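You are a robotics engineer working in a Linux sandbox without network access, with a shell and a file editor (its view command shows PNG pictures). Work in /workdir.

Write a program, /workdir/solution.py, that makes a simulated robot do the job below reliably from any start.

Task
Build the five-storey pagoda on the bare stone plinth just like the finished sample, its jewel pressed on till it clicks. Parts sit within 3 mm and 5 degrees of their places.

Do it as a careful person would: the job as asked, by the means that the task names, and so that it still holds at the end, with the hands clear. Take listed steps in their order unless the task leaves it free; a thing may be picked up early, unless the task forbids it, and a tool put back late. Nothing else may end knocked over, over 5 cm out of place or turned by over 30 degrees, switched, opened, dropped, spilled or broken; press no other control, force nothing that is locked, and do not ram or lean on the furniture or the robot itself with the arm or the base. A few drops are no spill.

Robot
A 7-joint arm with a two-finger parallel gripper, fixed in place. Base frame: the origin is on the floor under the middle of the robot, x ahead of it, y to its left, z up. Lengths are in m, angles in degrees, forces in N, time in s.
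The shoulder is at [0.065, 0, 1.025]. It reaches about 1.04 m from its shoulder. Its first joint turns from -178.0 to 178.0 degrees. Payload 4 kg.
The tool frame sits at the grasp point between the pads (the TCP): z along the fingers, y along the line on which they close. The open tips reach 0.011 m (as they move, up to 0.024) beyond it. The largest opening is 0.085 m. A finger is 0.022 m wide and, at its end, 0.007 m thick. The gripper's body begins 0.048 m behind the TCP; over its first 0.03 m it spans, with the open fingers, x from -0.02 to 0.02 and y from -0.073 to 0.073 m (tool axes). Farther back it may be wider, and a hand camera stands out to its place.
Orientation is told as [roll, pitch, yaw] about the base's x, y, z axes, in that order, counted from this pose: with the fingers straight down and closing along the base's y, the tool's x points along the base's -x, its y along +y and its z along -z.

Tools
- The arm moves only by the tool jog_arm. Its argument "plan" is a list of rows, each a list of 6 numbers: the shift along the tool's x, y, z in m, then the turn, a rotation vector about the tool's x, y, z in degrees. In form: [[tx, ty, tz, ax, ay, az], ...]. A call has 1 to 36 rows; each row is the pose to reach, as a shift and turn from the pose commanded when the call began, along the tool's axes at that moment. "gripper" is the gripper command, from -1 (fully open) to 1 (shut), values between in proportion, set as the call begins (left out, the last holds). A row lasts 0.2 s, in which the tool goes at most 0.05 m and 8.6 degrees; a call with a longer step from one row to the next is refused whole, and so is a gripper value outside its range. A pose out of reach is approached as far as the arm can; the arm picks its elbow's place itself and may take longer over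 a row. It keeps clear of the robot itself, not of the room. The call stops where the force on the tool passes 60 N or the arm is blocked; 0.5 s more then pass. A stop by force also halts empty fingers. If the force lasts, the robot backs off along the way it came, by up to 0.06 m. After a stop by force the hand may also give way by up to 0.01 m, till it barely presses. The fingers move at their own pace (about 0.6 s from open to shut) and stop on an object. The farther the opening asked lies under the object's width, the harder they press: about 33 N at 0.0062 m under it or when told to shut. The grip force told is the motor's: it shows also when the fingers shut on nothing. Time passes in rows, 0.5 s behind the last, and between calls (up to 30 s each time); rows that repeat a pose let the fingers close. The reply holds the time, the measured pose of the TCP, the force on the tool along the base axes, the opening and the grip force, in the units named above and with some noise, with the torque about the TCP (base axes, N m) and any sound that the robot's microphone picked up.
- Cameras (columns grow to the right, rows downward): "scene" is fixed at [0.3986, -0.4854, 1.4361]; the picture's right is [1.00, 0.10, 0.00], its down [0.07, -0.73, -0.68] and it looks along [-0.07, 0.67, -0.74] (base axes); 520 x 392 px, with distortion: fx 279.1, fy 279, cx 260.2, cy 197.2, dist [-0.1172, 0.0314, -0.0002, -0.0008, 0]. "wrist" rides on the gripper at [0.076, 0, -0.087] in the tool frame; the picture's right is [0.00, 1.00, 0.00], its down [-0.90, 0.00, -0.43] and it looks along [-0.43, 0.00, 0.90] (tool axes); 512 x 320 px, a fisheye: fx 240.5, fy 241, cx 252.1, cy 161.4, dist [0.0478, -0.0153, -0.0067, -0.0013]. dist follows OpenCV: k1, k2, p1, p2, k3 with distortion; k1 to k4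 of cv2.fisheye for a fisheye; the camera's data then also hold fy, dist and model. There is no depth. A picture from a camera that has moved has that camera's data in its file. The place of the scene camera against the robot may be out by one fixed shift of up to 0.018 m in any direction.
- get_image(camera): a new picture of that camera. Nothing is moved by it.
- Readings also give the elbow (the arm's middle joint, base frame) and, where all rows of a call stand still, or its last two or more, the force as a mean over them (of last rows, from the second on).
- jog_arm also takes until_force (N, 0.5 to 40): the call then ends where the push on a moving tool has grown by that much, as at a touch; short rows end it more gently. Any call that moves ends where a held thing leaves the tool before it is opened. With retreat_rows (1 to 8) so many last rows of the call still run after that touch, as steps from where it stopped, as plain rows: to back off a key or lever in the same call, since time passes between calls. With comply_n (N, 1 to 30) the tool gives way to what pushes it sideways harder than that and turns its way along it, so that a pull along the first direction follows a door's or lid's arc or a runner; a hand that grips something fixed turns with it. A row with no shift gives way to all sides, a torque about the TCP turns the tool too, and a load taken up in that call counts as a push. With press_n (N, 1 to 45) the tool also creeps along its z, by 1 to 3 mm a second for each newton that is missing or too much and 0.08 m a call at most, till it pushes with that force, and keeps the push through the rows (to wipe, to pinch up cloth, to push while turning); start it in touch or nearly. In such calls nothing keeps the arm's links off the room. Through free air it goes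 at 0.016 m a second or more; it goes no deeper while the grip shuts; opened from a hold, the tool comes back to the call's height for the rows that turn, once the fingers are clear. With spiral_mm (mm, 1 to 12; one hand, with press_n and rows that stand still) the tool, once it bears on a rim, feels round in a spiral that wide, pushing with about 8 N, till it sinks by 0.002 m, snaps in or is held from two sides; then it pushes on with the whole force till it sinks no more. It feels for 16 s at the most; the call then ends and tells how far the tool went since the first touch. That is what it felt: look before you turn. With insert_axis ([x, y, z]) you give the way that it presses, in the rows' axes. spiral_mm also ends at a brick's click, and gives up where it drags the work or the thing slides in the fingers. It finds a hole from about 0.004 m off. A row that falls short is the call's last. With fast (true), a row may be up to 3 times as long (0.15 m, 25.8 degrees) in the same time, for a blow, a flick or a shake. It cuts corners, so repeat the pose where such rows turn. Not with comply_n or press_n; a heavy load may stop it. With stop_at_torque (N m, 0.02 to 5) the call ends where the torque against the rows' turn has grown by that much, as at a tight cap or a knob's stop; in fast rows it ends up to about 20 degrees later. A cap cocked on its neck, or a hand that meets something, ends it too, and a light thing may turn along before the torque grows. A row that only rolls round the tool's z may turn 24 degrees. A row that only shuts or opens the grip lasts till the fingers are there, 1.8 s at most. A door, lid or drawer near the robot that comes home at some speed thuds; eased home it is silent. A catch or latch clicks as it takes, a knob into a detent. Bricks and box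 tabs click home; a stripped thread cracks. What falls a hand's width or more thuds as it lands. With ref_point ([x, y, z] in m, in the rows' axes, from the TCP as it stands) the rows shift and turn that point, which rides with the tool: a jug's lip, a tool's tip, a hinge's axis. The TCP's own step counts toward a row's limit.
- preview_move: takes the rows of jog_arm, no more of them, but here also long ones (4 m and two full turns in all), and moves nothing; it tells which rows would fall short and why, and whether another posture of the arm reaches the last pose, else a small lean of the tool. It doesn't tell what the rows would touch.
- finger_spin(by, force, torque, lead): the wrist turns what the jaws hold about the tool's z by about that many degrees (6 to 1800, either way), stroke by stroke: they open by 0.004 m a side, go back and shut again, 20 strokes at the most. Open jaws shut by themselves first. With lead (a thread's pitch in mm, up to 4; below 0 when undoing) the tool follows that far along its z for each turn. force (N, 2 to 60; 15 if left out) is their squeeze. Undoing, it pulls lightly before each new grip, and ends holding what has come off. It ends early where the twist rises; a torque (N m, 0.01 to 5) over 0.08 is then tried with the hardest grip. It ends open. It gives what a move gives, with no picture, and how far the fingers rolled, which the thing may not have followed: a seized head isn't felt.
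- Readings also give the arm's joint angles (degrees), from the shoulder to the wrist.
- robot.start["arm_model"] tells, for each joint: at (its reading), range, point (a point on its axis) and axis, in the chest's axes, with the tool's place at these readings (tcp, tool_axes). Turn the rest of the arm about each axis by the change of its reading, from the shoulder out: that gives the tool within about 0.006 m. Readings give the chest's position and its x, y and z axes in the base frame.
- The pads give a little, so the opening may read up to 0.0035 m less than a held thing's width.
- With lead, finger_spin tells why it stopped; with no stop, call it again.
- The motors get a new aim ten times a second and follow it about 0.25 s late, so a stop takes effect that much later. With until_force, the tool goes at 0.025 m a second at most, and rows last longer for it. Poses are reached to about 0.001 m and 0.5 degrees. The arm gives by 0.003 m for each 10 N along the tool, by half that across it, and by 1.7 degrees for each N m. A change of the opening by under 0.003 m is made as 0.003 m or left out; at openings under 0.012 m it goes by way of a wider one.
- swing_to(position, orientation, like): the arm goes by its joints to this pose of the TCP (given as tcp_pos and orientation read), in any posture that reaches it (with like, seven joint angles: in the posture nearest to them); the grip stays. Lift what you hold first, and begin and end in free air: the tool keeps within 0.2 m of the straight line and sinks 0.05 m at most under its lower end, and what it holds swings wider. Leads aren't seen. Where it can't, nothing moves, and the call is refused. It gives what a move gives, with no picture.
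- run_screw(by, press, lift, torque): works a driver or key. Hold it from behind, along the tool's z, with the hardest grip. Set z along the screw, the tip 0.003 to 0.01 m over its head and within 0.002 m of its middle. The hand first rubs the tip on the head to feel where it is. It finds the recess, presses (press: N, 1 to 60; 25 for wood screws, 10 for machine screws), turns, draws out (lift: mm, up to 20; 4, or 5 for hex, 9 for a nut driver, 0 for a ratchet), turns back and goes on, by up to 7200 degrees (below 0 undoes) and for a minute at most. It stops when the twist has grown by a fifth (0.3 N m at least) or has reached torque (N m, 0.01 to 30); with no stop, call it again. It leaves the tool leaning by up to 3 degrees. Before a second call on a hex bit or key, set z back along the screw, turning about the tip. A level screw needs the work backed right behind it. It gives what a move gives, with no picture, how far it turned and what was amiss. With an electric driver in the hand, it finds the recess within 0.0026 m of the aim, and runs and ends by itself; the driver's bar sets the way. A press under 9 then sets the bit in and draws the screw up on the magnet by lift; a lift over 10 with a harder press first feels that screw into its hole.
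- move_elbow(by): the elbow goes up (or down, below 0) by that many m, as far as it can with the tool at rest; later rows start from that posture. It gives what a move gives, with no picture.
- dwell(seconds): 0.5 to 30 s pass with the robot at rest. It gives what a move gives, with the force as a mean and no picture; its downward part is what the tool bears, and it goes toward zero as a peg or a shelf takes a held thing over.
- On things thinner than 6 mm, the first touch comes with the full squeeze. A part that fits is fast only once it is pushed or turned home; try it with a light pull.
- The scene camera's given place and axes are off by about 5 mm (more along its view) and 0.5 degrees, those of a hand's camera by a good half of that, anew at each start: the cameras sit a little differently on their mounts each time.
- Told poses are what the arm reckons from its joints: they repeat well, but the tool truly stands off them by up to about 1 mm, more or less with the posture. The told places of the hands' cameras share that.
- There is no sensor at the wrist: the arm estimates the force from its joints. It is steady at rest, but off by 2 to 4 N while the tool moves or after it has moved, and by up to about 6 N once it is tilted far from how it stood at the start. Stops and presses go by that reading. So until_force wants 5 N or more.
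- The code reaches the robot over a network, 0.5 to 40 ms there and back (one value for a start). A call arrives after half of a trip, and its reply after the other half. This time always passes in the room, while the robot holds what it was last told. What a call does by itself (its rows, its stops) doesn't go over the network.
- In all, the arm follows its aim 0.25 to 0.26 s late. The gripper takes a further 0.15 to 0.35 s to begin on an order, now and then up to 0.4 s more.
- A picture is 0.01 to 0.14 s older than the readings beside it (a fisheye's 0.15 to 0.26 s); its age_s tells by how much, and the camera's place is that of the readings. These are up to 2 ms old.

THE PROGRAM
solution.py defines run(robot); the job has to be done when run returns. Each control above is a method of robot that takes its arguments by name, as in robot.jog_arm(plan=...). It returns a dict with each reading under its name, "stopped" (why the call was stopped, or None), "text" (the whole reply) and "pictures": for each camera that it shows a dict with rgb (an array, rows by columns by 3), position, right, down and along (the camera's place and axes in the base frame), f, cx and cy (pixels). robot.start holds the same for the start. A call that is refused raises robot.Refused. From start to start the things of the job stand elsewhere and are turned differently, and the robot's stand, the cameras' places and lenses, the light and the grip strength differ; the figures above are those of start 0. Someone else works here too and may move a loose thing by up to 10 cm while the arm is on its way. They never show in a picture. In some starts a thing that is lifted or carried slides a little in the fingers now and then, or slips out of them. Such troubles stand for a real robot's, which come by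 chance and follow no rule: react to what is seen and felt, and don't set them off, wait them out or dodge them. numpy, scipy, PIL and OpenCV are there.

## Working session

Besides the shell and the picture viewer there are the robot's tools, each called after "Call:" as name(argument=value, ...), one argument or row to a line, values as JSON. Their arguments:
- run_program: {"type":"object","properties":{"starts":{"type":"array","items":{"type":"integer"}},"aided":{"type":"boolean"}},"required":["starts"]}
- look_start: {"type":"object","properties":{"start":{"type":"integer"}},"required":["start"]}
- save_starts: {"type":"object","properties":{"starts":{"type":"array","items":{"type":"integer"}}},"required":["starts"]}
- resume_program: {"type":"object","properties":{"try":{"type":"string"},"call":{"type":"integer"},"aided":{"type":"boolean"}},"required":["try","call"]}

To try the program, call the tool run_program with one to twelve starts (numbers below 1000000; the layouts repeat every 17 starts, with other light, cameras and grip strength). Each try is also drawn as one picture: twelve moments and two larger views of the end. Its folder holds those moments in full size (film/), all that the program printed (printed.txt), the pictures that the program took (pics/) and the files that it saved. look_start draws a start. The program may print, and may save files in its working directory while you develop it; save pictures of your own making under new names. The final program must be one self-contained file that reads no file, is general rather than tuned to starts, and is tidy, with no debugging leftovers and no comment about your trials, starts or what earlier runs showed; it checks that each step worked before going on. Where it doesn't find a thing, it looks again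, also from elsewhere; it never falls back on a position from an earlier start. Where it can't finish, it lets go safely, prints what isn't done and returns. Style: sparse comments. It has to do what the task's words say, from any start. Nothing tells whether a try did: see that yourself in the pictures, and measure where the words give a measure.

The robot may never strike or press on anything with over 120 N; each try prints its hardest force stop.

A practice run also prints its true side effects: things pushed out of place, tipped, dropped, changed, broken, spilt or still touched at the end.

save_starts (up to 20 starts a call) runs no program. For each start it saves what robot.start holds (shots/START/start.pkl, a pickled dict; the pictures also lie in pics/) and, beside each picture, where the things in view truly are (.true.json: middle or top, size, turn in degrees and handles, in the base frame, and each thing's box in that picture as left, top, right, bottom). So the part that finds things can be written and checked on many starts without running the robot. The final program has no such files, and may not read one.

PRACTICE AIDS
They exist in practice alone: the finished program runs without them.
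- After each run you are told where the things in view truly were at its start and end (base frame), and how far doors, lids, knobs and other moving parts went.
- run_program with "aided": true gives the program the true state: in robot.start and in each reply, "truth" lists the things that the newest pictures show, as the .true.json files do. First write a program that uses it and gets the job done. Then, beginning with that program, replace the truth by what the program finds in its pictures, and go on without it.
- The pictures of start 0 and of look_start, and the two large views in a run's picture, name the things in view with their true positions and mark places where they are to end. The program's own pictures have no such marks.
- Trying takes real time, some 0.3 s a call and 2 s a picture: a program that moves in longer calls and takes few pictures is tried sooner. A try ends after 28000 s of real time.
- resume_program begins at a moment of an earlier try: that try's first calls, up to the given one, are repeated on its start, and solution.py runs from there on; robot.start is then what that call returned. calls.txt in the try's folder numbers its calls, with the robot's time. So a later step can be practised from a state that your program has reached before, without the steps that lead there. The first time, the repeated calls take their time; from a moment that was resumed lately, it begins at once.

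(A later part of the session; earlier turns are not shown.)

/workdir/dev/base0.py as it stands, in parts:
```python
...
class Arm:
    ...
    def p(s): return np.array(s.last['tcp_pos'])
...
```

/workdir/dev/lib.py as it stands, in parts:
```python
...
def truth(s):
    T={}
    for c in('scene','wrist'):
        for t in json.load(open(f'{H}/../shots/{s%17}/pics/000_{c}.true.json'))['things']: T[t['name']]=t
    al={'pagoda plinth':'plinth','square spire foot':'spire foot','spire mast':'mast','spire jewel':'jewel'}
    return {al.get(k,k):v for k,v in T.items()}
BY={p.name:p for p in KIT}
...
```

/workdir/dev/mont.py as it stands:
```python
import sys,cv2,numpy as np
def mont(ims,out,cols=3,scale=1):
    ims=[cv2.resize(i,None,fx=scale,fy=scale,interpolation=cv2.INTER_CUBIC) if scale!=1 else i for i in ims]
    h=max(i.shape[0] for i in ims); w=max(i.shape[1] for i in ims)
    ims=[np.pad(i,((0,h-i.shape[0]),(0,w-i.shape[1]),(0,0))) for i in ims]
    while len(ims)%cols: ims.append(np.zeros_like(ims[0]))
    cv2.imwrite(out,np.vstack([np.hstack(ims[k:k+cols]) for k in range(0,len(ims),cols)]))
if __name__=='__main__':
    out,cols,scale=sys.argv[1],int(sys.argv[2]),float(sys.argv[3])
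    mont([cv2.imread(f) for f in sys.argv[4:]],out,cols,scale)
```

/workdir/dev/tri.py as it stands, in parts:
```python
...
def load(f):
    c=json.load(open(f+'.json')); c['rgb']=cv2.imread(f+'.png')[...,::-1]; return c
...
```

```bash
cd /workdir && cat dev/p2_vision.py && cat dev/lib.py && cat dev/base0.py && cat dev/ex3.py
```

```text
# ---------------------------------------------------------------- pictures

NEUTRAL, WARM, RED, GREEN = range(4)
COLOUR = {"wood": WARM, "gold": WARM, "red": RED, "green": GREEN, "slate": NEUTRAL, "stone": NEUTRAL}


def grow(mask, pixels):
    kernel = cv2.getStructuringElement(cv2.MORPH_ELLIPSE, (2 * pixels + 1,) * 2)
    return cv2.dilate(mask.astype(np.uint8), kernel) > 0


def mat_tint(pictures):
    """The colour of the table's mat, sought next to the red storeys."""
    beside, everywhere = [], []
    for rgb in pictures:
        im = cv2.blur(rgb.astype(np.float32), (3, 3)) + 1
        chroma = np.log(im / im[..., 1:2])
        red = (chroma[..., 0] > 0.6) & (chroma[..., 2] > -0.6) & (im[..., 0] > 90)
        beside.append(chroma[grow(red, 12) & ~grow(red, 6)])
        everywhere.append(chroma[im[..., 1] > 70])
    beside, everywhere = np.concatenate(beside), np.concatenate(everywhere)
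    if len(beside) < 300:
        return None
    tint = np.median(beside, axis=0)
    for _ in range(5):
        tint = everywhere[np.linalg.norm(everywhere - tint, axis=1) < 0.06].mean(axis=0)
    return np.exp(tint).astype(np.float32)


class View:
    """A fisheye picture, balanced so that the mat is grey, with the hand that was in it."""

    def __init__(self, picture, tint, mount, hand):
        self.image = picture["rgb"].astype(np.float32) / tint
        self.size = np.array(self.image.shape[1::-1])
        u, _, v = np.linalg.svd(np.array([picture[axis] for axis in ("right", "down", "along")], float).T)
        self.told = frame(picture["position"], u @ v)
        self.focus = np.array([picture["f"], picture["fy"]], float)
        self.middle = np.array([picture["cx"], picture["cy"]], float)
        self.dist = np.array(picture["dist"], float)
        self.hand = hand
        self.remount(mount)
        r, g, b = np.log(cv2.GaussianBlur(self.image, (0, 0), 0.7) + 12).transpose(2, 0, 1)
        self.colour = np.full(r.shape, NEUTRAL, np.uint8)
        self.colour[(r - b > 0.3) & (g - b > 0.12) & (r - g > -0.05)] = WARM
        self.colour[(r - g > 0.33) & (r - g > 1.1 * (g - b))] = RED
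        self.colour[g - r > 0.25] = GREEN
        self.yellow, self.light = g - b, np.exp(g) - 12
        self.grey = (np.abs(r - g) < 0.07) & (np.abs(g - b) < 0.09)

    def remount(self, mount):
        camera = self.told @ nudge(mount)
        self.eye, self.axes = camera[:3, 3], camera[:3, :3]

    def bend(self, angle):
        return angle * np.polyval(np.r_[self.dist[::-1], 1], angle * angle)

    def project(self, points):
        q = (points - self.eye) @ self.axes
        r = np.hypot(q[..., 0], q[..., 1]) + 1e-12
        angle = np.minimum(np.arctan2(r, q[..., 2]), 1.45)
        return q[..., :2] * (self.bend(angle) / r)[..., None] * self.focus + self.middle

    def on_level(self, pixels, z):
        x = (np.asarray(pixels, float) - self.middle) / self.focus
        r = np.linalg.norm(x, axis=-1, keepdims=True) + 1e-12
        angles = np.linspace(0, 1.45, 300)
        angle = np.interp(r, self.bend(angles), angles)
        rays = np.concatenate([x / r * np.sin(angle), np.cos(angle)], axis=-1) @ self.axes.T
        return self.eye + rays * ((z - self.eye[2]) / np.minimum(rays[..., 2:], -0.02))

    def inside(self, pixels, margin=3):
        in_frame = np.all((pixels >= margin) & (pixels <= self.size - 1 - margin), axis=-1)
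        return in_frame & (np.linalg.norm((pixels - self.middle) / self.focus, axis=-1) < 1.04)

    def paint(self, layers, canvas=None):
        """Draws (value, convex solid) pairs, later ones over earlier ones."""
        canvas = np.zeros(self.colour.shape, np.uint8) if canvas is None else canvas
        for value, vertices in layers:
            hull = Silhouette(self, vertices, vertices.mean(axis=0))
            rim = self.project(hull.points(np.arange(0, hull.lengths.sum(), 1.0))[0])
            cv2.fillPoly(canvas, [np.round(rim * 16).astype(np.int32)], int(value), shift=4)
        return canvas

    def covered(self, solids=()):
        """Where the hand or one of these solids hides the view."""
        if not hasattr(self, "hand_mask"):
            self.hand_mask = self.paint([(1, solid) for solid in self.hand])
        return self.paint([(1, solid) for solid in solids], self.hand_mask.copy()) > 0


class Silhouette:
    """The outline of a convex solid, in a pinhole view that is aimed at a point."""

    def __init__(self, view, vertices, aim):
        along = (aim - view.eye) / np.linalg.norm(aim - view.eye)
        right = np.cross(view.axes[:, 1], along)
        right /= np.linalg.norm(right)
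        self.view, self.basis = view, np.array([right, np.cross(along, right), along]).T
        flat = self.flatten(vertices)
        order = cv2.convexHull(flat.astype(np.float32), returnPoints=False)[:, 0]
        self.starts, self.ends = vertices[order], vertices[np.roll(order, -1)]
        sides = flat[np.roll(order, -1)] - flat[order]
        self.lengths = np.linalg.norm(sides, axis=1) + 1e-9
        self.normals = sides[:, ::-1] * [1, -1] / self.lengths[:, None]
        self.offsets = (flat[order] * self.normals).sum(axis=1)

    def flatten(self, points):
        q = (points - self.view.eye) @ self.basis
        return q[:, :2] / np.maximum(q[:, 2:], 1e-3) * self.view.focus[0]

    def points(self, distances):
        """Points along the outline, their tangents, and whether they are clear of the corners."""
        marks = np.r_[0, np.cumsum(self.lengths)]
        side = np.clip(np.searchsorted(marks, distances) - 1, 0, len(self.lengths) - 1)
        run, length = distances - marks[side], self.lengths[side]
        tangents = self.ends[side] - self.starts[side]
        smooth = (length < 8) | (np.minimum(run, length - run) > 1.5)
        return self.starts[side] + tangents * (run / length)[:, None], tangents, smooth

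    def outside_by(self, points):
        return (self.flatten(points) @ self.normals.T - self.offsets).max(axis=1)


def outline(view, layers, beneath, covered):
    """Visible points where the colour changes at a layer's edge: points, tangents, kinds of edge."""
    aim = layers[-1][1].mean(axis=0)
    stack = list(beneath) + list(layers)
    hulls = [Silhouette(view, vertices, aim) for _, vertices in stack]
    found = []
    for k in range(len(beneath), len(stack)):
        material, hull = stack[k][0], hulls[k]
        if COLOUR[material] == NEUTRAL:
            continue
        points, tangents, keep = hull.points(np.arange(0.75, hull.lengths.sum(), 1.5))
        behind = np.full(len(points), NEUTRAL)
        for q, other in enumerate(hulls):
            gap = other.outside_by(points)
            if q > k:
                keep &= gap > 1.5
            elif q < k:
                behind[gap < 0] = COLOUR[stack[q][0]]
                keep &= (COLOUR[stack[q][0]] == NEUTRAL) | (np.abs(gap) > 1.5)
        pixels = view.project(points)
        keep &= (behind != COLOUR[material]) & view.inside(pixels, 5)
        u, v = np.round(pixels[keep]).astype(int).T
        keep[keep] = ~covered[v, u]
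        kinds = np.where(behind == RED, NEUTRAL, COLOUR[material])
        found.append((points[keep], tangents[keep], kinds[keep]))
    return [np.concatenate(column) for column in zip(*found)]


# For each kind of edge, the two colour channels whose difference drops going outward (first: wood on red).
CONTRAST = np.array([(1, 0), (0, 2), (0, 1), (1, 0)])


def find_edges(view, points, tangents, kinds, reach):
    """Seeks each edge along its normal. Gives where it is, the normal, and whether it was found."""
    pixels = view.project(points)
    along = view.project(points + tangents * 1e-3) - pixels
    along /= np.linalg.norm(along, axis=1, keepdims=True) + 1e-12
    normals = along[:, ::-1] * [1, -1]
    steps = np.arange(-reach - 1.5, reach + 1.6, 0.25)
    profiles = 0
    for shift in (-0.7, 0, 0.7):
        at = ((pixels + along * shift)[:, None] + normals[:, None] * steps[:, None]).astype(np.float32)
        profiles = profiles + cv2.remap(view.image, at[..., 0], at[..., 1], cv2.INTER_CUBIC) / 3
    rows = np.arange(len(points))
    high, low = (np.maximum(profiles[rows, :, channel], 0) for channel in CONTRAST[kinds].T)
    ratio = (high - low) / (high + low + 30)
    drop, steps = ratio[:, :-8] - ratio[:, 8:], steps[4:-4]
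    peak = (drop * np.exp(-0.5 * (steps / (1.5 * reach)) ** 2)).argmax(axis=1)
    level = EDGE(high, low, kinds)
    slope = (level[:, :-6] - level[:, 6:])[:, 1:-1] * (np.abs(steps - steps[peak, None]) <= 1.5)
    slope = np.maximum(slope - 0.5 * slope.max(axis=1, keepdims=True), 0)
    offset = (slope * steps).sum(axis=1) / (slope.sum(axis=1) + 1e-9)
    return pixels + normals * offset[:, None], normals, (drop[rows, peak] > 0.045) & (slope.sum(axis=1) > 0)

def EDGE(high, low, kinds):
    return np.where(kinds[:, None] == NEUTRAL, high, high - low)


class Edges:
    """The edges of a part as they were found in one view."""

    def __init__(self, view, layers, T, reach, beneath, covered):
        points, tangents, kinds = outline(view, [(m, apply(T, v)) for m, v in layers], beneath, covered)
        self.view, self.sought = view, len(points)
        self.points, self.pixels, self.normals = np.zeros((0, 3)), np.zeros((0, 2)), np.zeros((0, 2))
        if self.sought:
            pixels, normals, found = find_edges(view, points, tangents, kinds, reach)
            self.points = apply(np.linalg.inv(T), points[found])
            self.pixels, self.normals = pixels[found], normals[found]

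    def misfit(self, T):
        return ((self.view.project(apply(T, self.points)) - self.pixels) * self.normals).sum(axis=1)


def settle(misfit, x, sigma, scale):
    """One robust least-squares step on parameters that are believed to be 0 within sigma."""
    r = misfit(x)
    J = np.array([(misfit(x + step) - r) / 1e-5 for step in np.eye(len(x)) * 1e-5]).T
    dx = np.zeros(len(x))
    for round_ in range(8):
        weights = 0.5 / (1 + ((r + J @ dx) / (scale * (3 if round_ < 2 else 1))) ** 2)
        dx = -np.linalg.solve((J.T * weights) @ J + np.diag(sigma ** -2), (J.T * weights) @ r + x / sigma ** 2)
    return x + dx


@dataclass
class Fit:
    pose: np.ndarray
    quality: float      # the share of the outline that lies on an edge
    sought: int


def fit(views, layers, T, sigma, reaches=(6, 4, 2.5, 2), beneath=(), hidden=()):
    """Moves a model, within sigma along its own axes, till its outline lies on the edges in the views."""
    covers = [view.covered(solids) for view, solids in zip(views, hidden or [()] * len(views))]
    x = np.zeros(6)
    for reach in reaches:
        edges = [Edges(view, layers, T @ nudge(x), reach, beneath, cover) for view, cover in zip(views, covers)]

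        def misfit(step):
            return np.concatenate([e.misfit(T @ nudge(step)) for e in edges])

        x = settle(misfit, x, sigma, reach / 4)
    sought = sum(e.sought for e in edges)
    return Fit(T @ nudge(x), np.exp(-(misfit(x) / 0.9) ** 2).sum() / max(sought, 12), sought)


import os,pickle,json,glob,sys,time
H=os.path.dirname(os.path.abspath(__file__))
for _f in sorted(glob.glob(H+'/p[0-9]*.py')): exec(compile(open(_f).read(),_f,'exec'))
sys.path.insert(0,H)
from mont import mont
def truth(s):
    T={}
    for c in('scene','wrist'):
        for t in json.load(open(f'{H}/../shots/{s%17}/pics/000_{c}.true.json'))['things']: T[t['name']]=t
    al={'pagoda plinth':'plinth','square spire foot':'spire foot','spire mast':'mast','spire jewel':'jewel'}
    return {al.get(k,k):v for k,v in T.items()}
BY={p.name:p for p in KIT}
def oldviews(f,mount=np.zeros(6),tint=None):
    L=pickle.load(open(f,'rb'))
    if tint is None: tint=mat_tint([r['pictures']['wrist']['rgb'] for t,r,l in L if t=='over'])
    return [(t,View(r['pictures']['wrist'],tint,mount,hand_solids(tool_frame(l),l['opening']))) for t,r,l in L]
def overlay(v,layers,T,half=50,sc=3,beneath=(),hidden=()):
    c=v.project(apply(T,np.concatenate([V for m,V in layers[-2:]])).mean(0)); u=np.clip(c.astype(int)-half,0,v.size-2*half)
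    im=cv2.resize(np.clip(v.image[u[1]:u[1]+2*half,u[0]:u[0]+2*half,::-1],0,255).astype(np.uint8),None,fx=sc,fy=sc,interpolation=cv2.INTER_CUBIC)
    P=outline(v,[(m,apply(T,V)) for m,V in layers],beneath,v.covered(hidden))[0]
    for p in v.project(P): cv2.circle(im,tuple(int(q) for q in (p-u+0.5)*sc),0 if sc<4 else 1,(255,0,255),-1)
    return im
import numpy as np, cv2, pickle
from scipy.spatial.transform import Rotation as Rot
R0=np.diag([-1.,1,-1])
def ori(o): return Rot.from_euler('xyz',o,degrees=True).as_matrix()@R0
def tool(yaw,pitch=0): return ori([0,pitch,yaw])
SH=np.array([0.062,0,1.025]);L1,L2,L3=0.4208,0.3143,0.3095
def azim(p): return np.degrees(np.arctan2(p[1],p[0]-0.062))
def posture(p,yaw,tilt):
    R=tool(yaw,tilt); W=np.array(p)-L3*R[:,2]-SH; d=np.linalg.norm(W)
    if d>L1+L2-1e-4: return d,180
    u=W/d; up=np.array([0,0,1.])-u*u[2]; up/=np.linalg.norm(up)
    a=(L1**2-L2**2+d*d)/(2*d); E=u*a+up*np.sqrt(L1**2-a*a)
    f=(W-E)/L2
    return d,np.degrees(np.arccos(f@R[:,2]))
def ok(p,yaw,tilt):
    d,j6=posture(p,yaw,tilt); return d<0.722 and j6<112
class Arm:
    def __init__(s,robot):
        s.r=robot; s.last=robot.start; s.log=[]
    @property
    def p(s): return np.array(s.last['tcp_pos'])
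    @property
    def R(s): return ori(s.last['orientation'])
    @property
    def e(s):
        e=np.array(s.last['orientation'],float)
        e[2]+=360*round((azim(s.p)-180+s.last['joint angles'][6]-e[2])/360); return e
    def go(s,p,yaw=None,pitch=None,step=0.04,astep=8,hold=0,**kw):
        p=np.array(p,float); p0,e0=s.p,s.e
        if yaw is not None: s.yaw=yaw
        if pitch is not None: s.pitch=pitch
        e=np.array([0,s.pitch,s.yaw])
        n=max(1,int(np.ceil(max(np.linalg.norm(p-p0)/step,np.linalg.norm(e-e0)/astep))))
        W=[(p0+(p-p0)*i/n,ori(e0+(e-e0)*i/n)) for i in range(1,n+1)]
        W+=[W[-1]]*hold
        if len(W)>36 or abs(e[2]-e0[2])>170:
            m=(e+e0)/2; s.go((p+p0)/2,m[2],m[1],step,astep,0,**kw)
            if s.last['stopped']: return s.last
            return s.go(p,e[2],e[1],step,astep,hold,**kw)
        P,R=s.p,s.R
        rows=[list(map(float,np.r_[R.T@(q-P),Rot.from_matrix(R.T@Q).as_rotvec(degrees=True)])) for q,Q in W]
        s.last=s.r.jog_arm(plan=rows,**kw)
        if s.last['stopped']: print('STOP',s.last['stopped'])
        if np.linalg.norm(s.p-p)>0.002: print('short',p,s.p,s.last['joint angles'])
        return s.last
    def pic(s,tag='',cam='wrist'):
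        r=s.r.get_image(camera=cam)
        s.log.append((tag,r,{k:v for k,v in s.last.items() if k not in('pictures',)})); return r
    def save(s): pickle.dump(s.log,open('log.pkl','wb'))
def run(robot):
    a=Arm(robot)
    try: main(robot,a)
    finally: a.save()
def pol(az,r,z): return np.array([0.062+r*np.cos(np.radians(az)),r*np.sin(np.radians(az)),z])
def main(robot,a):
    T={t['name']:t for t in robot.start['truth']}
    az=azim(a.p)
    p=pol(az,0.45,1.05)
    a.yaw=a.e[2];a.pitch=0
    a.go([a.p[0],a.p[1],1.06])
    try:
        a.last=robot.swing_to(position=list(p),orientation=[0,25,float((az-180+180)%360-180)],like=[float(az),10,0,100,0,55,0])
    except robot.Refused as e: print('refused',e)
    a.go(p,az-180,25,hold=2); a.pic('over')
    P=np.array([t['centre'][:2] for n,t in T.items() if 'leaflet' not in n])
    c=P.mean(0); u=np.linalg.svd(P-c)[2][0]; n=np.array([u[1],-u[0]])
    if n@c<0: n=-n
    u=np.array([-n[1],n[0]]); az=np.degrees(np.arctan2(n[1],n[0]))
    a.go(pol(az,0.45,1.05),az-180,25,hold=2); a.pic('over')
    s=(P-c)@u
    for k,t in enumerate(np.linspace(s.min()+0.04,s.max()-0.04,5)):
        q=c+u*t-n*0.04; p=np.array([q[0],q[1],0.88]); tilt=22
        while not ok(p,az-180,tilt): tilt+=5
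        a.go([p[0],p[1],0.88],az-180,tilt);a.go(p,hold=2); a.pic('strip')
```

View /workdir/start0/pics/000_scene.png

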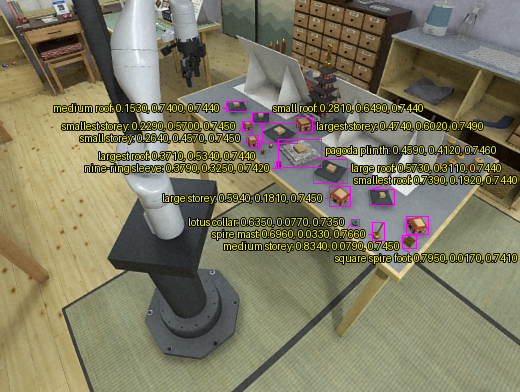

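```bash
cd /workdir && cat > /tmp/a.py <<'E'
import sys; sys.path.insert(0,'dev')
from lib import *
L=pickle.load(open('runs/007_start0/log.pkl','rb'))
mont([r['pictures']['wrist']['rgb'][...,::-1] for t,r,l in L],'/tmp/m.png',3,1.0)
for t,r,l in L: print(t,l['tcp_pos'],l['orientation'],l['joint angles'])
print(L[-1][2]['text'])
print(json.dumps(truth(0),indent=None)[:1500])
E
python /tmp/a.py; ls runs/005_start0 runs/004_start0/pics | head -40; cat dev/mont.py
```

```text
over [0.06, 0.4497, 1.0503] [-0.1, 24.9, -89.9] [94.1, 3.5, 4.8, 107.7, -1.0, 43.9, 1.3]
over [0.3966, 0.3045, 1.0501] [-0.1, 25.1, -137.5] [64.6, 3.7, 24.6, 107.9, -3.6, 43.7, 4.2]
strip [0.7347, 0.017, 0.8803] [0.2, 22.0, -137.7] [5.6, 48.6, 23.4, 69.9, -42.2, 56.1, 72.3]
strip [0.585, 0.181, 0.8801] [0.2, 22.0, -137.7] [28.5, 32.7, 22.6, 102.1, -42.7, 34.9, 64.1]
strip [0.4368, 0.3441, 0.8796] [-0.2, 21.8, -138.1] [64.2, 28.2, 30.4, 112.8, -38.0, 24.7, 34.9]
strip [0.2881, 0.5081, 0.8803] [-0.6, 22.1, -137.7] [99.8, 37.1, 43.9, 102.5, -32.6, 31.3, 1.0]
strip [0.139, 0.6727, 0.8799] [-0.4, 21.8, -138.0] [109.4, 52.1, 40.3, 69.5, -20.7, 50.5, -33.3]
t: 27.2
tcp_pos: [0.139, 0.6727, 0.8799]
orientation: [-0.4, 21.8, -138.0]
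contact_force: [-0.2, 0.3, -1.3]
mean force: [-0.04, 0.02, -1.5]
wrist_torque: [0.02, -0.07, 0.04]
opening: 0.0852
gripper_force: 0.1
joint angles: [109.4, 52.1, 40.3, 69.5, -20.7, 50.5, -33.3]
elbow: [-0.045, 0.3179, 1.28]
joints allow a turn about the tool's z of: [0.0, -250.0]
chest position: [-0.0001, -0.0001, 1.0248]
chest axes: [[1.0, 0.0, 0.0], [0.0, 1.0, 0.0], [0.0, 0.0, 1.0]]
{"plinth": {"name": "pagoda plinth", "centre": [0.459, 0.412, 0.746], "size": [0.124, 0.124, 0.032], "yaw": -58.0, "tilt": 0, "foot_top_z": [0.73, 0.762], "box": [196, 253, 271, 300]}, "largest storey": {"name": "largest storey", "centre": [0.474, 0.602, 0.749], "size": [0.055, 0.055, 0.038], "yaw": -63.0, "tilt": 0, "foot_top_z": [0.73, 0.768], "box": [297, 269, 330, 299]}, "largest roof": {"name": "largest roof", "centre": [0.371, 0.534, 0.744], "size": [0.104, 0.104, 0.029], "yaw": -44.0, "tilt": 0, "foot_top_z": [0.73, 0.759], "box": [256, 230, 325, 279]}, "large storey": {"name": "large storey", "centre": [0.594, 0.181, 0.745], "size": [0.05, 0.05, 0.03], "yaw": 46.0, "tilt": 0, "foot_top_z": [0.73, 0.76], "box": [157, 295, 169, 309]}, "large roof": {"name": "large roof", "centre": [0.573, 0.311, 0.744], "size": [0.095, 0.095, 0.029], "yaw": -30.0, "tilt": 0, "foot_top_z": [0.73, 0.759], "box": [175, 289, 222, 314]}, "medium storey": {"name": "medium storey", "centre": [0.834, 0.079, 0.745], "size": [0.045, 0.045, 0.03], "yaw": 104.0, "tilt": 0, "foot_top_z": [0.73, 0.76]}, "medium roof": {"name": "medium roof", "centre": [0.153, 0.74, 0.744], "size": [0.086, 0.086, 0.029], "yaw": -70.0, "tilt": 0, "foot_top_z": [0.73, 0.759], "box": [386, 134, 426, 190]}, "small storey": {"name": "small storey", "centre": [0.264, 0.457, 0.745], "size": [0.04, 0.04, 0.03], "yaw": 116.0, "tilt": 0, "foot_top_z":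 [0.73, 0.76], "box": [240, 203, 268, 233]}, "small roof": {"name": "small roo
runs/004_start0/pics:
000_scene.json
000_scene.png
000_wrist.json
000_wrist.png
002_wrist.json
002_wrist.png
007_wrist.json
007_wrist.png
012_wrist.json
012_wrist.png
019_wrist.json
019_wrist.png
024_wrist.json
024_wrist.png
031_wrist.json
031_wrist.png
036_wrist.json
036_wrist.png
043_wrist.json
043_wrist.png
048_wrist.json
048_wrist.png
055_wrist.json
055_wrist.png
060_wrist.json
060_wrist.png
067_wrist.json
067_wrist.png
072_wrist.json
072_wrist.png
079_wrist.json
079_wrist.png
084_wrist.json
084_wrist.png
091_wrist.json
091_wrist.png
096_wrist.json
096_wrist.png
103_wrist.json
import sys,cv2,numpy as np
def mont(ims,out,cols=3,scale=1):
    ims=[cv2.resize(i,None,fx=scale,fy=scale,interpolation=cv2.INTER_CUBIC) if scale!=1 else i for i in ims]
    h=max(i.shape[0] for i in ims); w=max(i.shape[1] for i in ims)
    ims=[np.pad(i,((0,h-i.shape[0]),(0,w-i.shape[1]),(0,0))) for i in ims]
    while len(ims)%cols: ims.append(np.zeros_like(ims[0]))
    cv2.imwrite(out,np.vstack([np.hstack(ims[k:k+cols]) for k in range(0,len(ims),cols)]))
if __name__=='__main__':
    out,cols,scale=sys.argv[1],int(sys.argv[2]),float(sys.argv[3])
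    mont([cv2.imread(f) for f in sys.argv[4:]],out,cols,scale)
```

View /tmp/m.png

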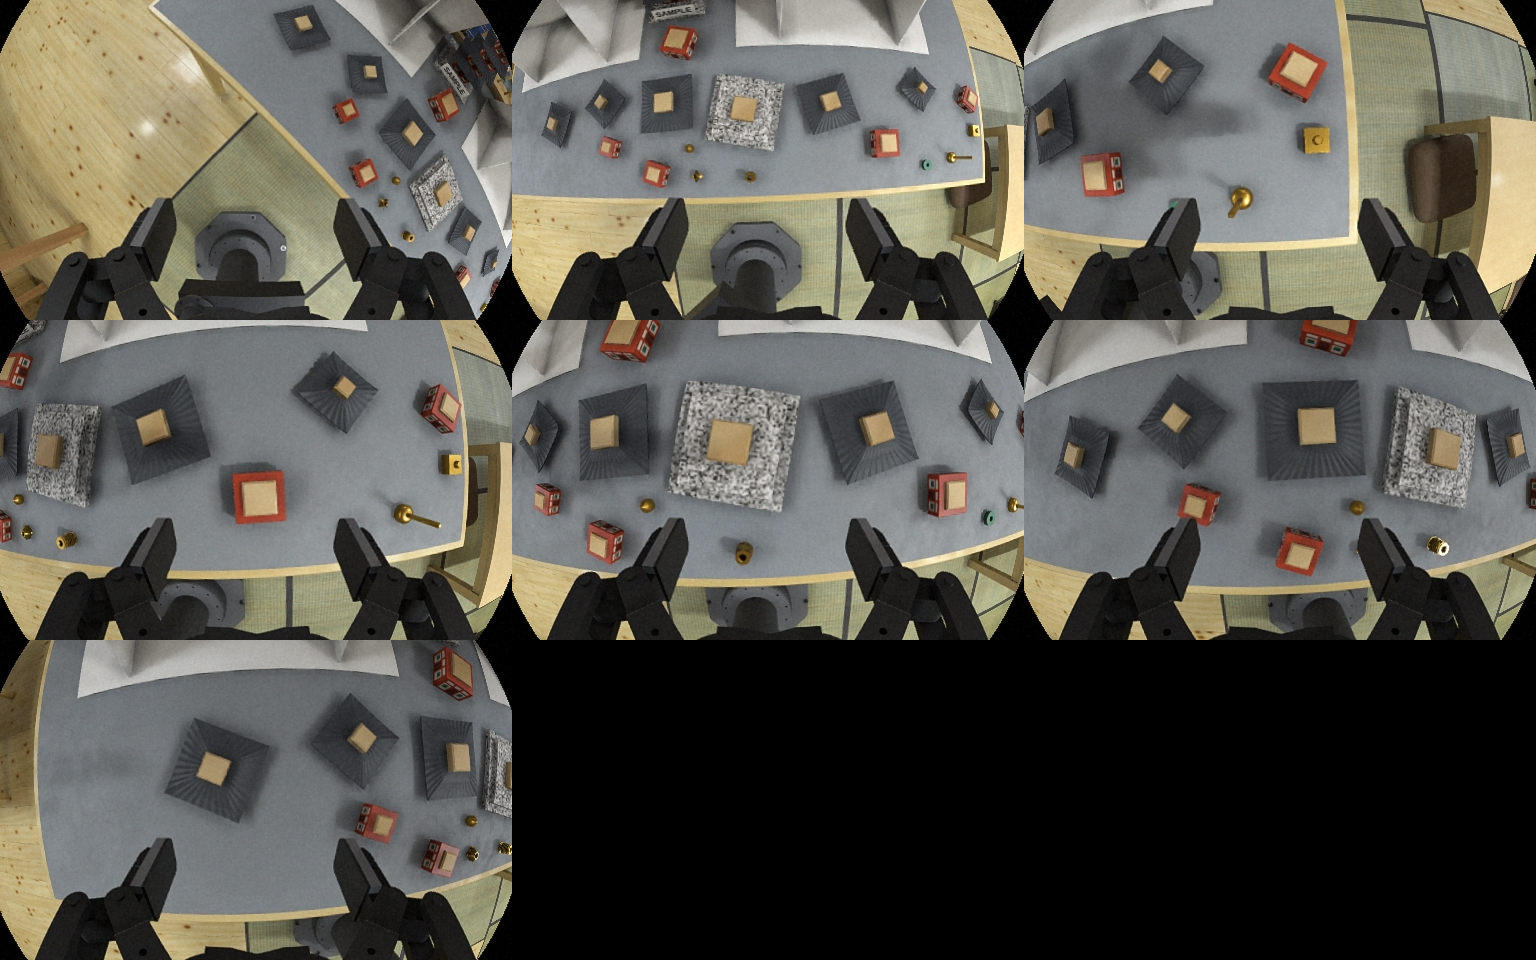

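```bash
cd /workdir && cat > /tmp/a.py <<'E'
import sys; sys.path.insert(0,'dev')
from lib import *
np.set_printoptions(precision=3,suppress=True,linewidth=150)
for s in range(17):
    S=pickle.load(open(f'shots/{s}/start.pkl','rb'))
    if s==0: print(S.keys()); print(S['arm_model'])
    c=S['pictures']['scene']; p=np.array(c['position']); a=np.array(c['along']); q=p+a*(0.73-p[2])/a[2]
    T=truth(s); pl=np.array(T['plinth']['centre'])
    far=max((np.hypot(t['centre'][0]-.062,t['centre'][1]),n) for n,t in T.items() if n in BY)
    print(s,'tcp',np.array(S['tcp_pos']),'cam',p,'aim az %.0f'%np.degrees(np.arctan2(q[1],q[0]-.062)),'plinth',pl[:2],'r %.2f az %.0f'%(np.hypot(pl[0]-.062,pl[1]),np.degrees(np.arctan2(pl[1],pl[0]-.062))),'d %.2f'%np.hypot(*(p-pl)[:2]),'far %.2f %s'%far,S['chest position'][2])
E
python /tmp/a.py; ls runs/007_start0 runs/007_start0/film; nproc
```

```text
dict_keys(['stopped', 'text', 't', 'tcp_pos', 'orientation', 'contact_force', 'wrist_torque', 'opening', 'gripper_force', 'joint angles', 'elbow', 'chest position', 'chest axes', 'pictures', 'arm_model'])
{'at': [88.13, 22.21, -2.47, 86.72, 0.98, 71.08, 89.28], 'range': [[-175.0, 175.0], [-126.0, 126.0], [-175.0, 175.0], [2.0, 145.0], [-175.0, 175.0], [-117.0, 117.0], [-175.0, 175.0]], 'point': [[0.06, 0.0, -0.1284], [0.0654, -0.0002, 0.0], [0.0743, 0.0791, 0.1948], [0.0706, 0.1585, 0.3897], [0.0616, 0.3556, 0.3222], [0.0602, 0.4558, 0.2879], [0.06, 0.4559, 0.1204]], 'axis': [[0.0, 0.0, 1.0], [-0.9995, 0.0327, 0.0], [-0.0123, -0.3777, -0.9258], [-0.9998, -0.0073, 0.0163], [0.0122, -0.946, 0.3241], [-0.9999, -0.0129, 0.0001], [0.0001, -0.0002, 1.0]], 'slides': [False, False, False, False, False, False, False], 'tcp': [0.06, 0.4559, -0.0216], 'tool_axes': [[-1.0, -0.0002, 0.0001], [-0.0002, 1.0, 0.0002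], [-0.0001, 0.0002, -1.0]]}
0 tcp [0.06  0.456 1.003] cam [ 0.399 -0.485  1.436] aim az 31 plinth [0.459 0.412] r 0.57 az 46 d 0.90 far 0.78 medium storey 1.0248
1 tcp [0.444 0.064 1.05 ] cam [0.061 0.498 1.434] aim az 46 plinth [0.507 0.462] r 0.64 az 46 d 0.45 far 0.84 smallest roof 1.0249
2 tcp [0.31 0.34 1.04] cam [ 0.402 -0.485  1.436] aim az 22 plinth [0.465 0.318] r 0.51 az 38 d 0.81 far 0.69 smallest roof 1.0247
3 tcp [0.531 0.072 0.984] cam [ 0.41  -0.64   1.436] aim az -15 plinth [ 0.556 -0.044] r 0.50 az -5 d 0.61 far 0.66 medium storey 1.0247
4 tcp [0.021 0.376 1.073] cam [0.217 0.644 1.272] aim az 80 plinth [0.488 0.361] r 0.56 az 40 d 0.39 far 0.81 spire foot 1.0248
5 tcp [0.114 0.445 1.009] cam [0.398 0.642 1.272] aim az 58 plinth [0.452 0.396] r 0.56 az 45 d 0.25 far 0.72 mast 1.0247
6 tcp [0.536 0.09  0.979] cam [0.063 0.506 1.436] aim az 55 plinth [0.534 0.376] r 0.60 az 39 d 0.49 far 0.82 spire foot 1.0247
7 tcp [0.187 0.419 0.988] cam [0.398 0.643 1.432] aim az 59 plinth [0.559 0.344] r 0.60 az 35 d 0.34 far 0.79 mast 1.0248
8 tcp [0.32  0.331 1.019] cam [ 0.401 -0.632  1.44 ] aim az 44 plinth [0.489 0.299] r 0.52 az 35 d 0.94 far 0.74 medium storey 1.0247
9 tcp [0.332 0.268 1.052] cam [0.061 0.641 1.264] aim az 44 plinth [0.525 0.324] r 0.57 az 35 d 0.56 far 0.71 medium storey 1.0249
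10 tcp [0.543 0.026 1.01 ] cam [0.224 0.641 1.433] aim az 48 plinth [0.386 0.313] r 0.45 az 44 d 0.37 far 0.64 smallest roof 1.0248
11 tcp [ 0.456 -0.062  1.059] cam [0.397 0.639 1.274] aim az 53 plinth [0.468 0.357] r 0.54 az 41 d 0.29 far 0.75 medium storey 1.0247
12 tcp [0.46  0.008 1.03 ] cam [0.055 0.639 1.434] aim az 45 plinth [0.468 0.324] r 0.52 az 39 d 0.52 far 0.68 lotus collar 1.0246
13 tcp [0.357 0.311 0.977] cam [0.223 0.637 1.263] aim az 46 plinth [0.526 0.221] r 0.51 az 25 d 0.52 far 0.87 mast 1.0249
14 tcp [0.465 0.259 1.055] cam [ 0.224 -0.633  1.439] aim az 37 plinth [0.529 0.344] r 0.58 az 36 d 1.02 far 0.82 medium storey 1.0248
15 tcp [0.266 0.398 0.994] cam [ 0.23  -0.488  1.437] aim az 8 plinth [0.443 0.252] r 0.46 az 33 d 0.77 far 0.74 mast 1.0248
16 tcp [ 0.46  -0.012  1.057] cam [0.062 0.645 1.435] aim az 43 plinth [0.52  0.327] r 0.56 az 36 d 0.56 far 0.74 mast 1.0245
runs/007_start0:
calls.txt
film
film.png
log.pkl
pics
printed.txt
solution.py

runs/007_start0/film:
00_0s.png
01_0s.png
02_6s.png
03_6s.png
04_13s.png
05_13s.png
06_19s.png
07_19s.png
08_24s.png
09_24s.png
10_27s.png
11_27s.png
2
```

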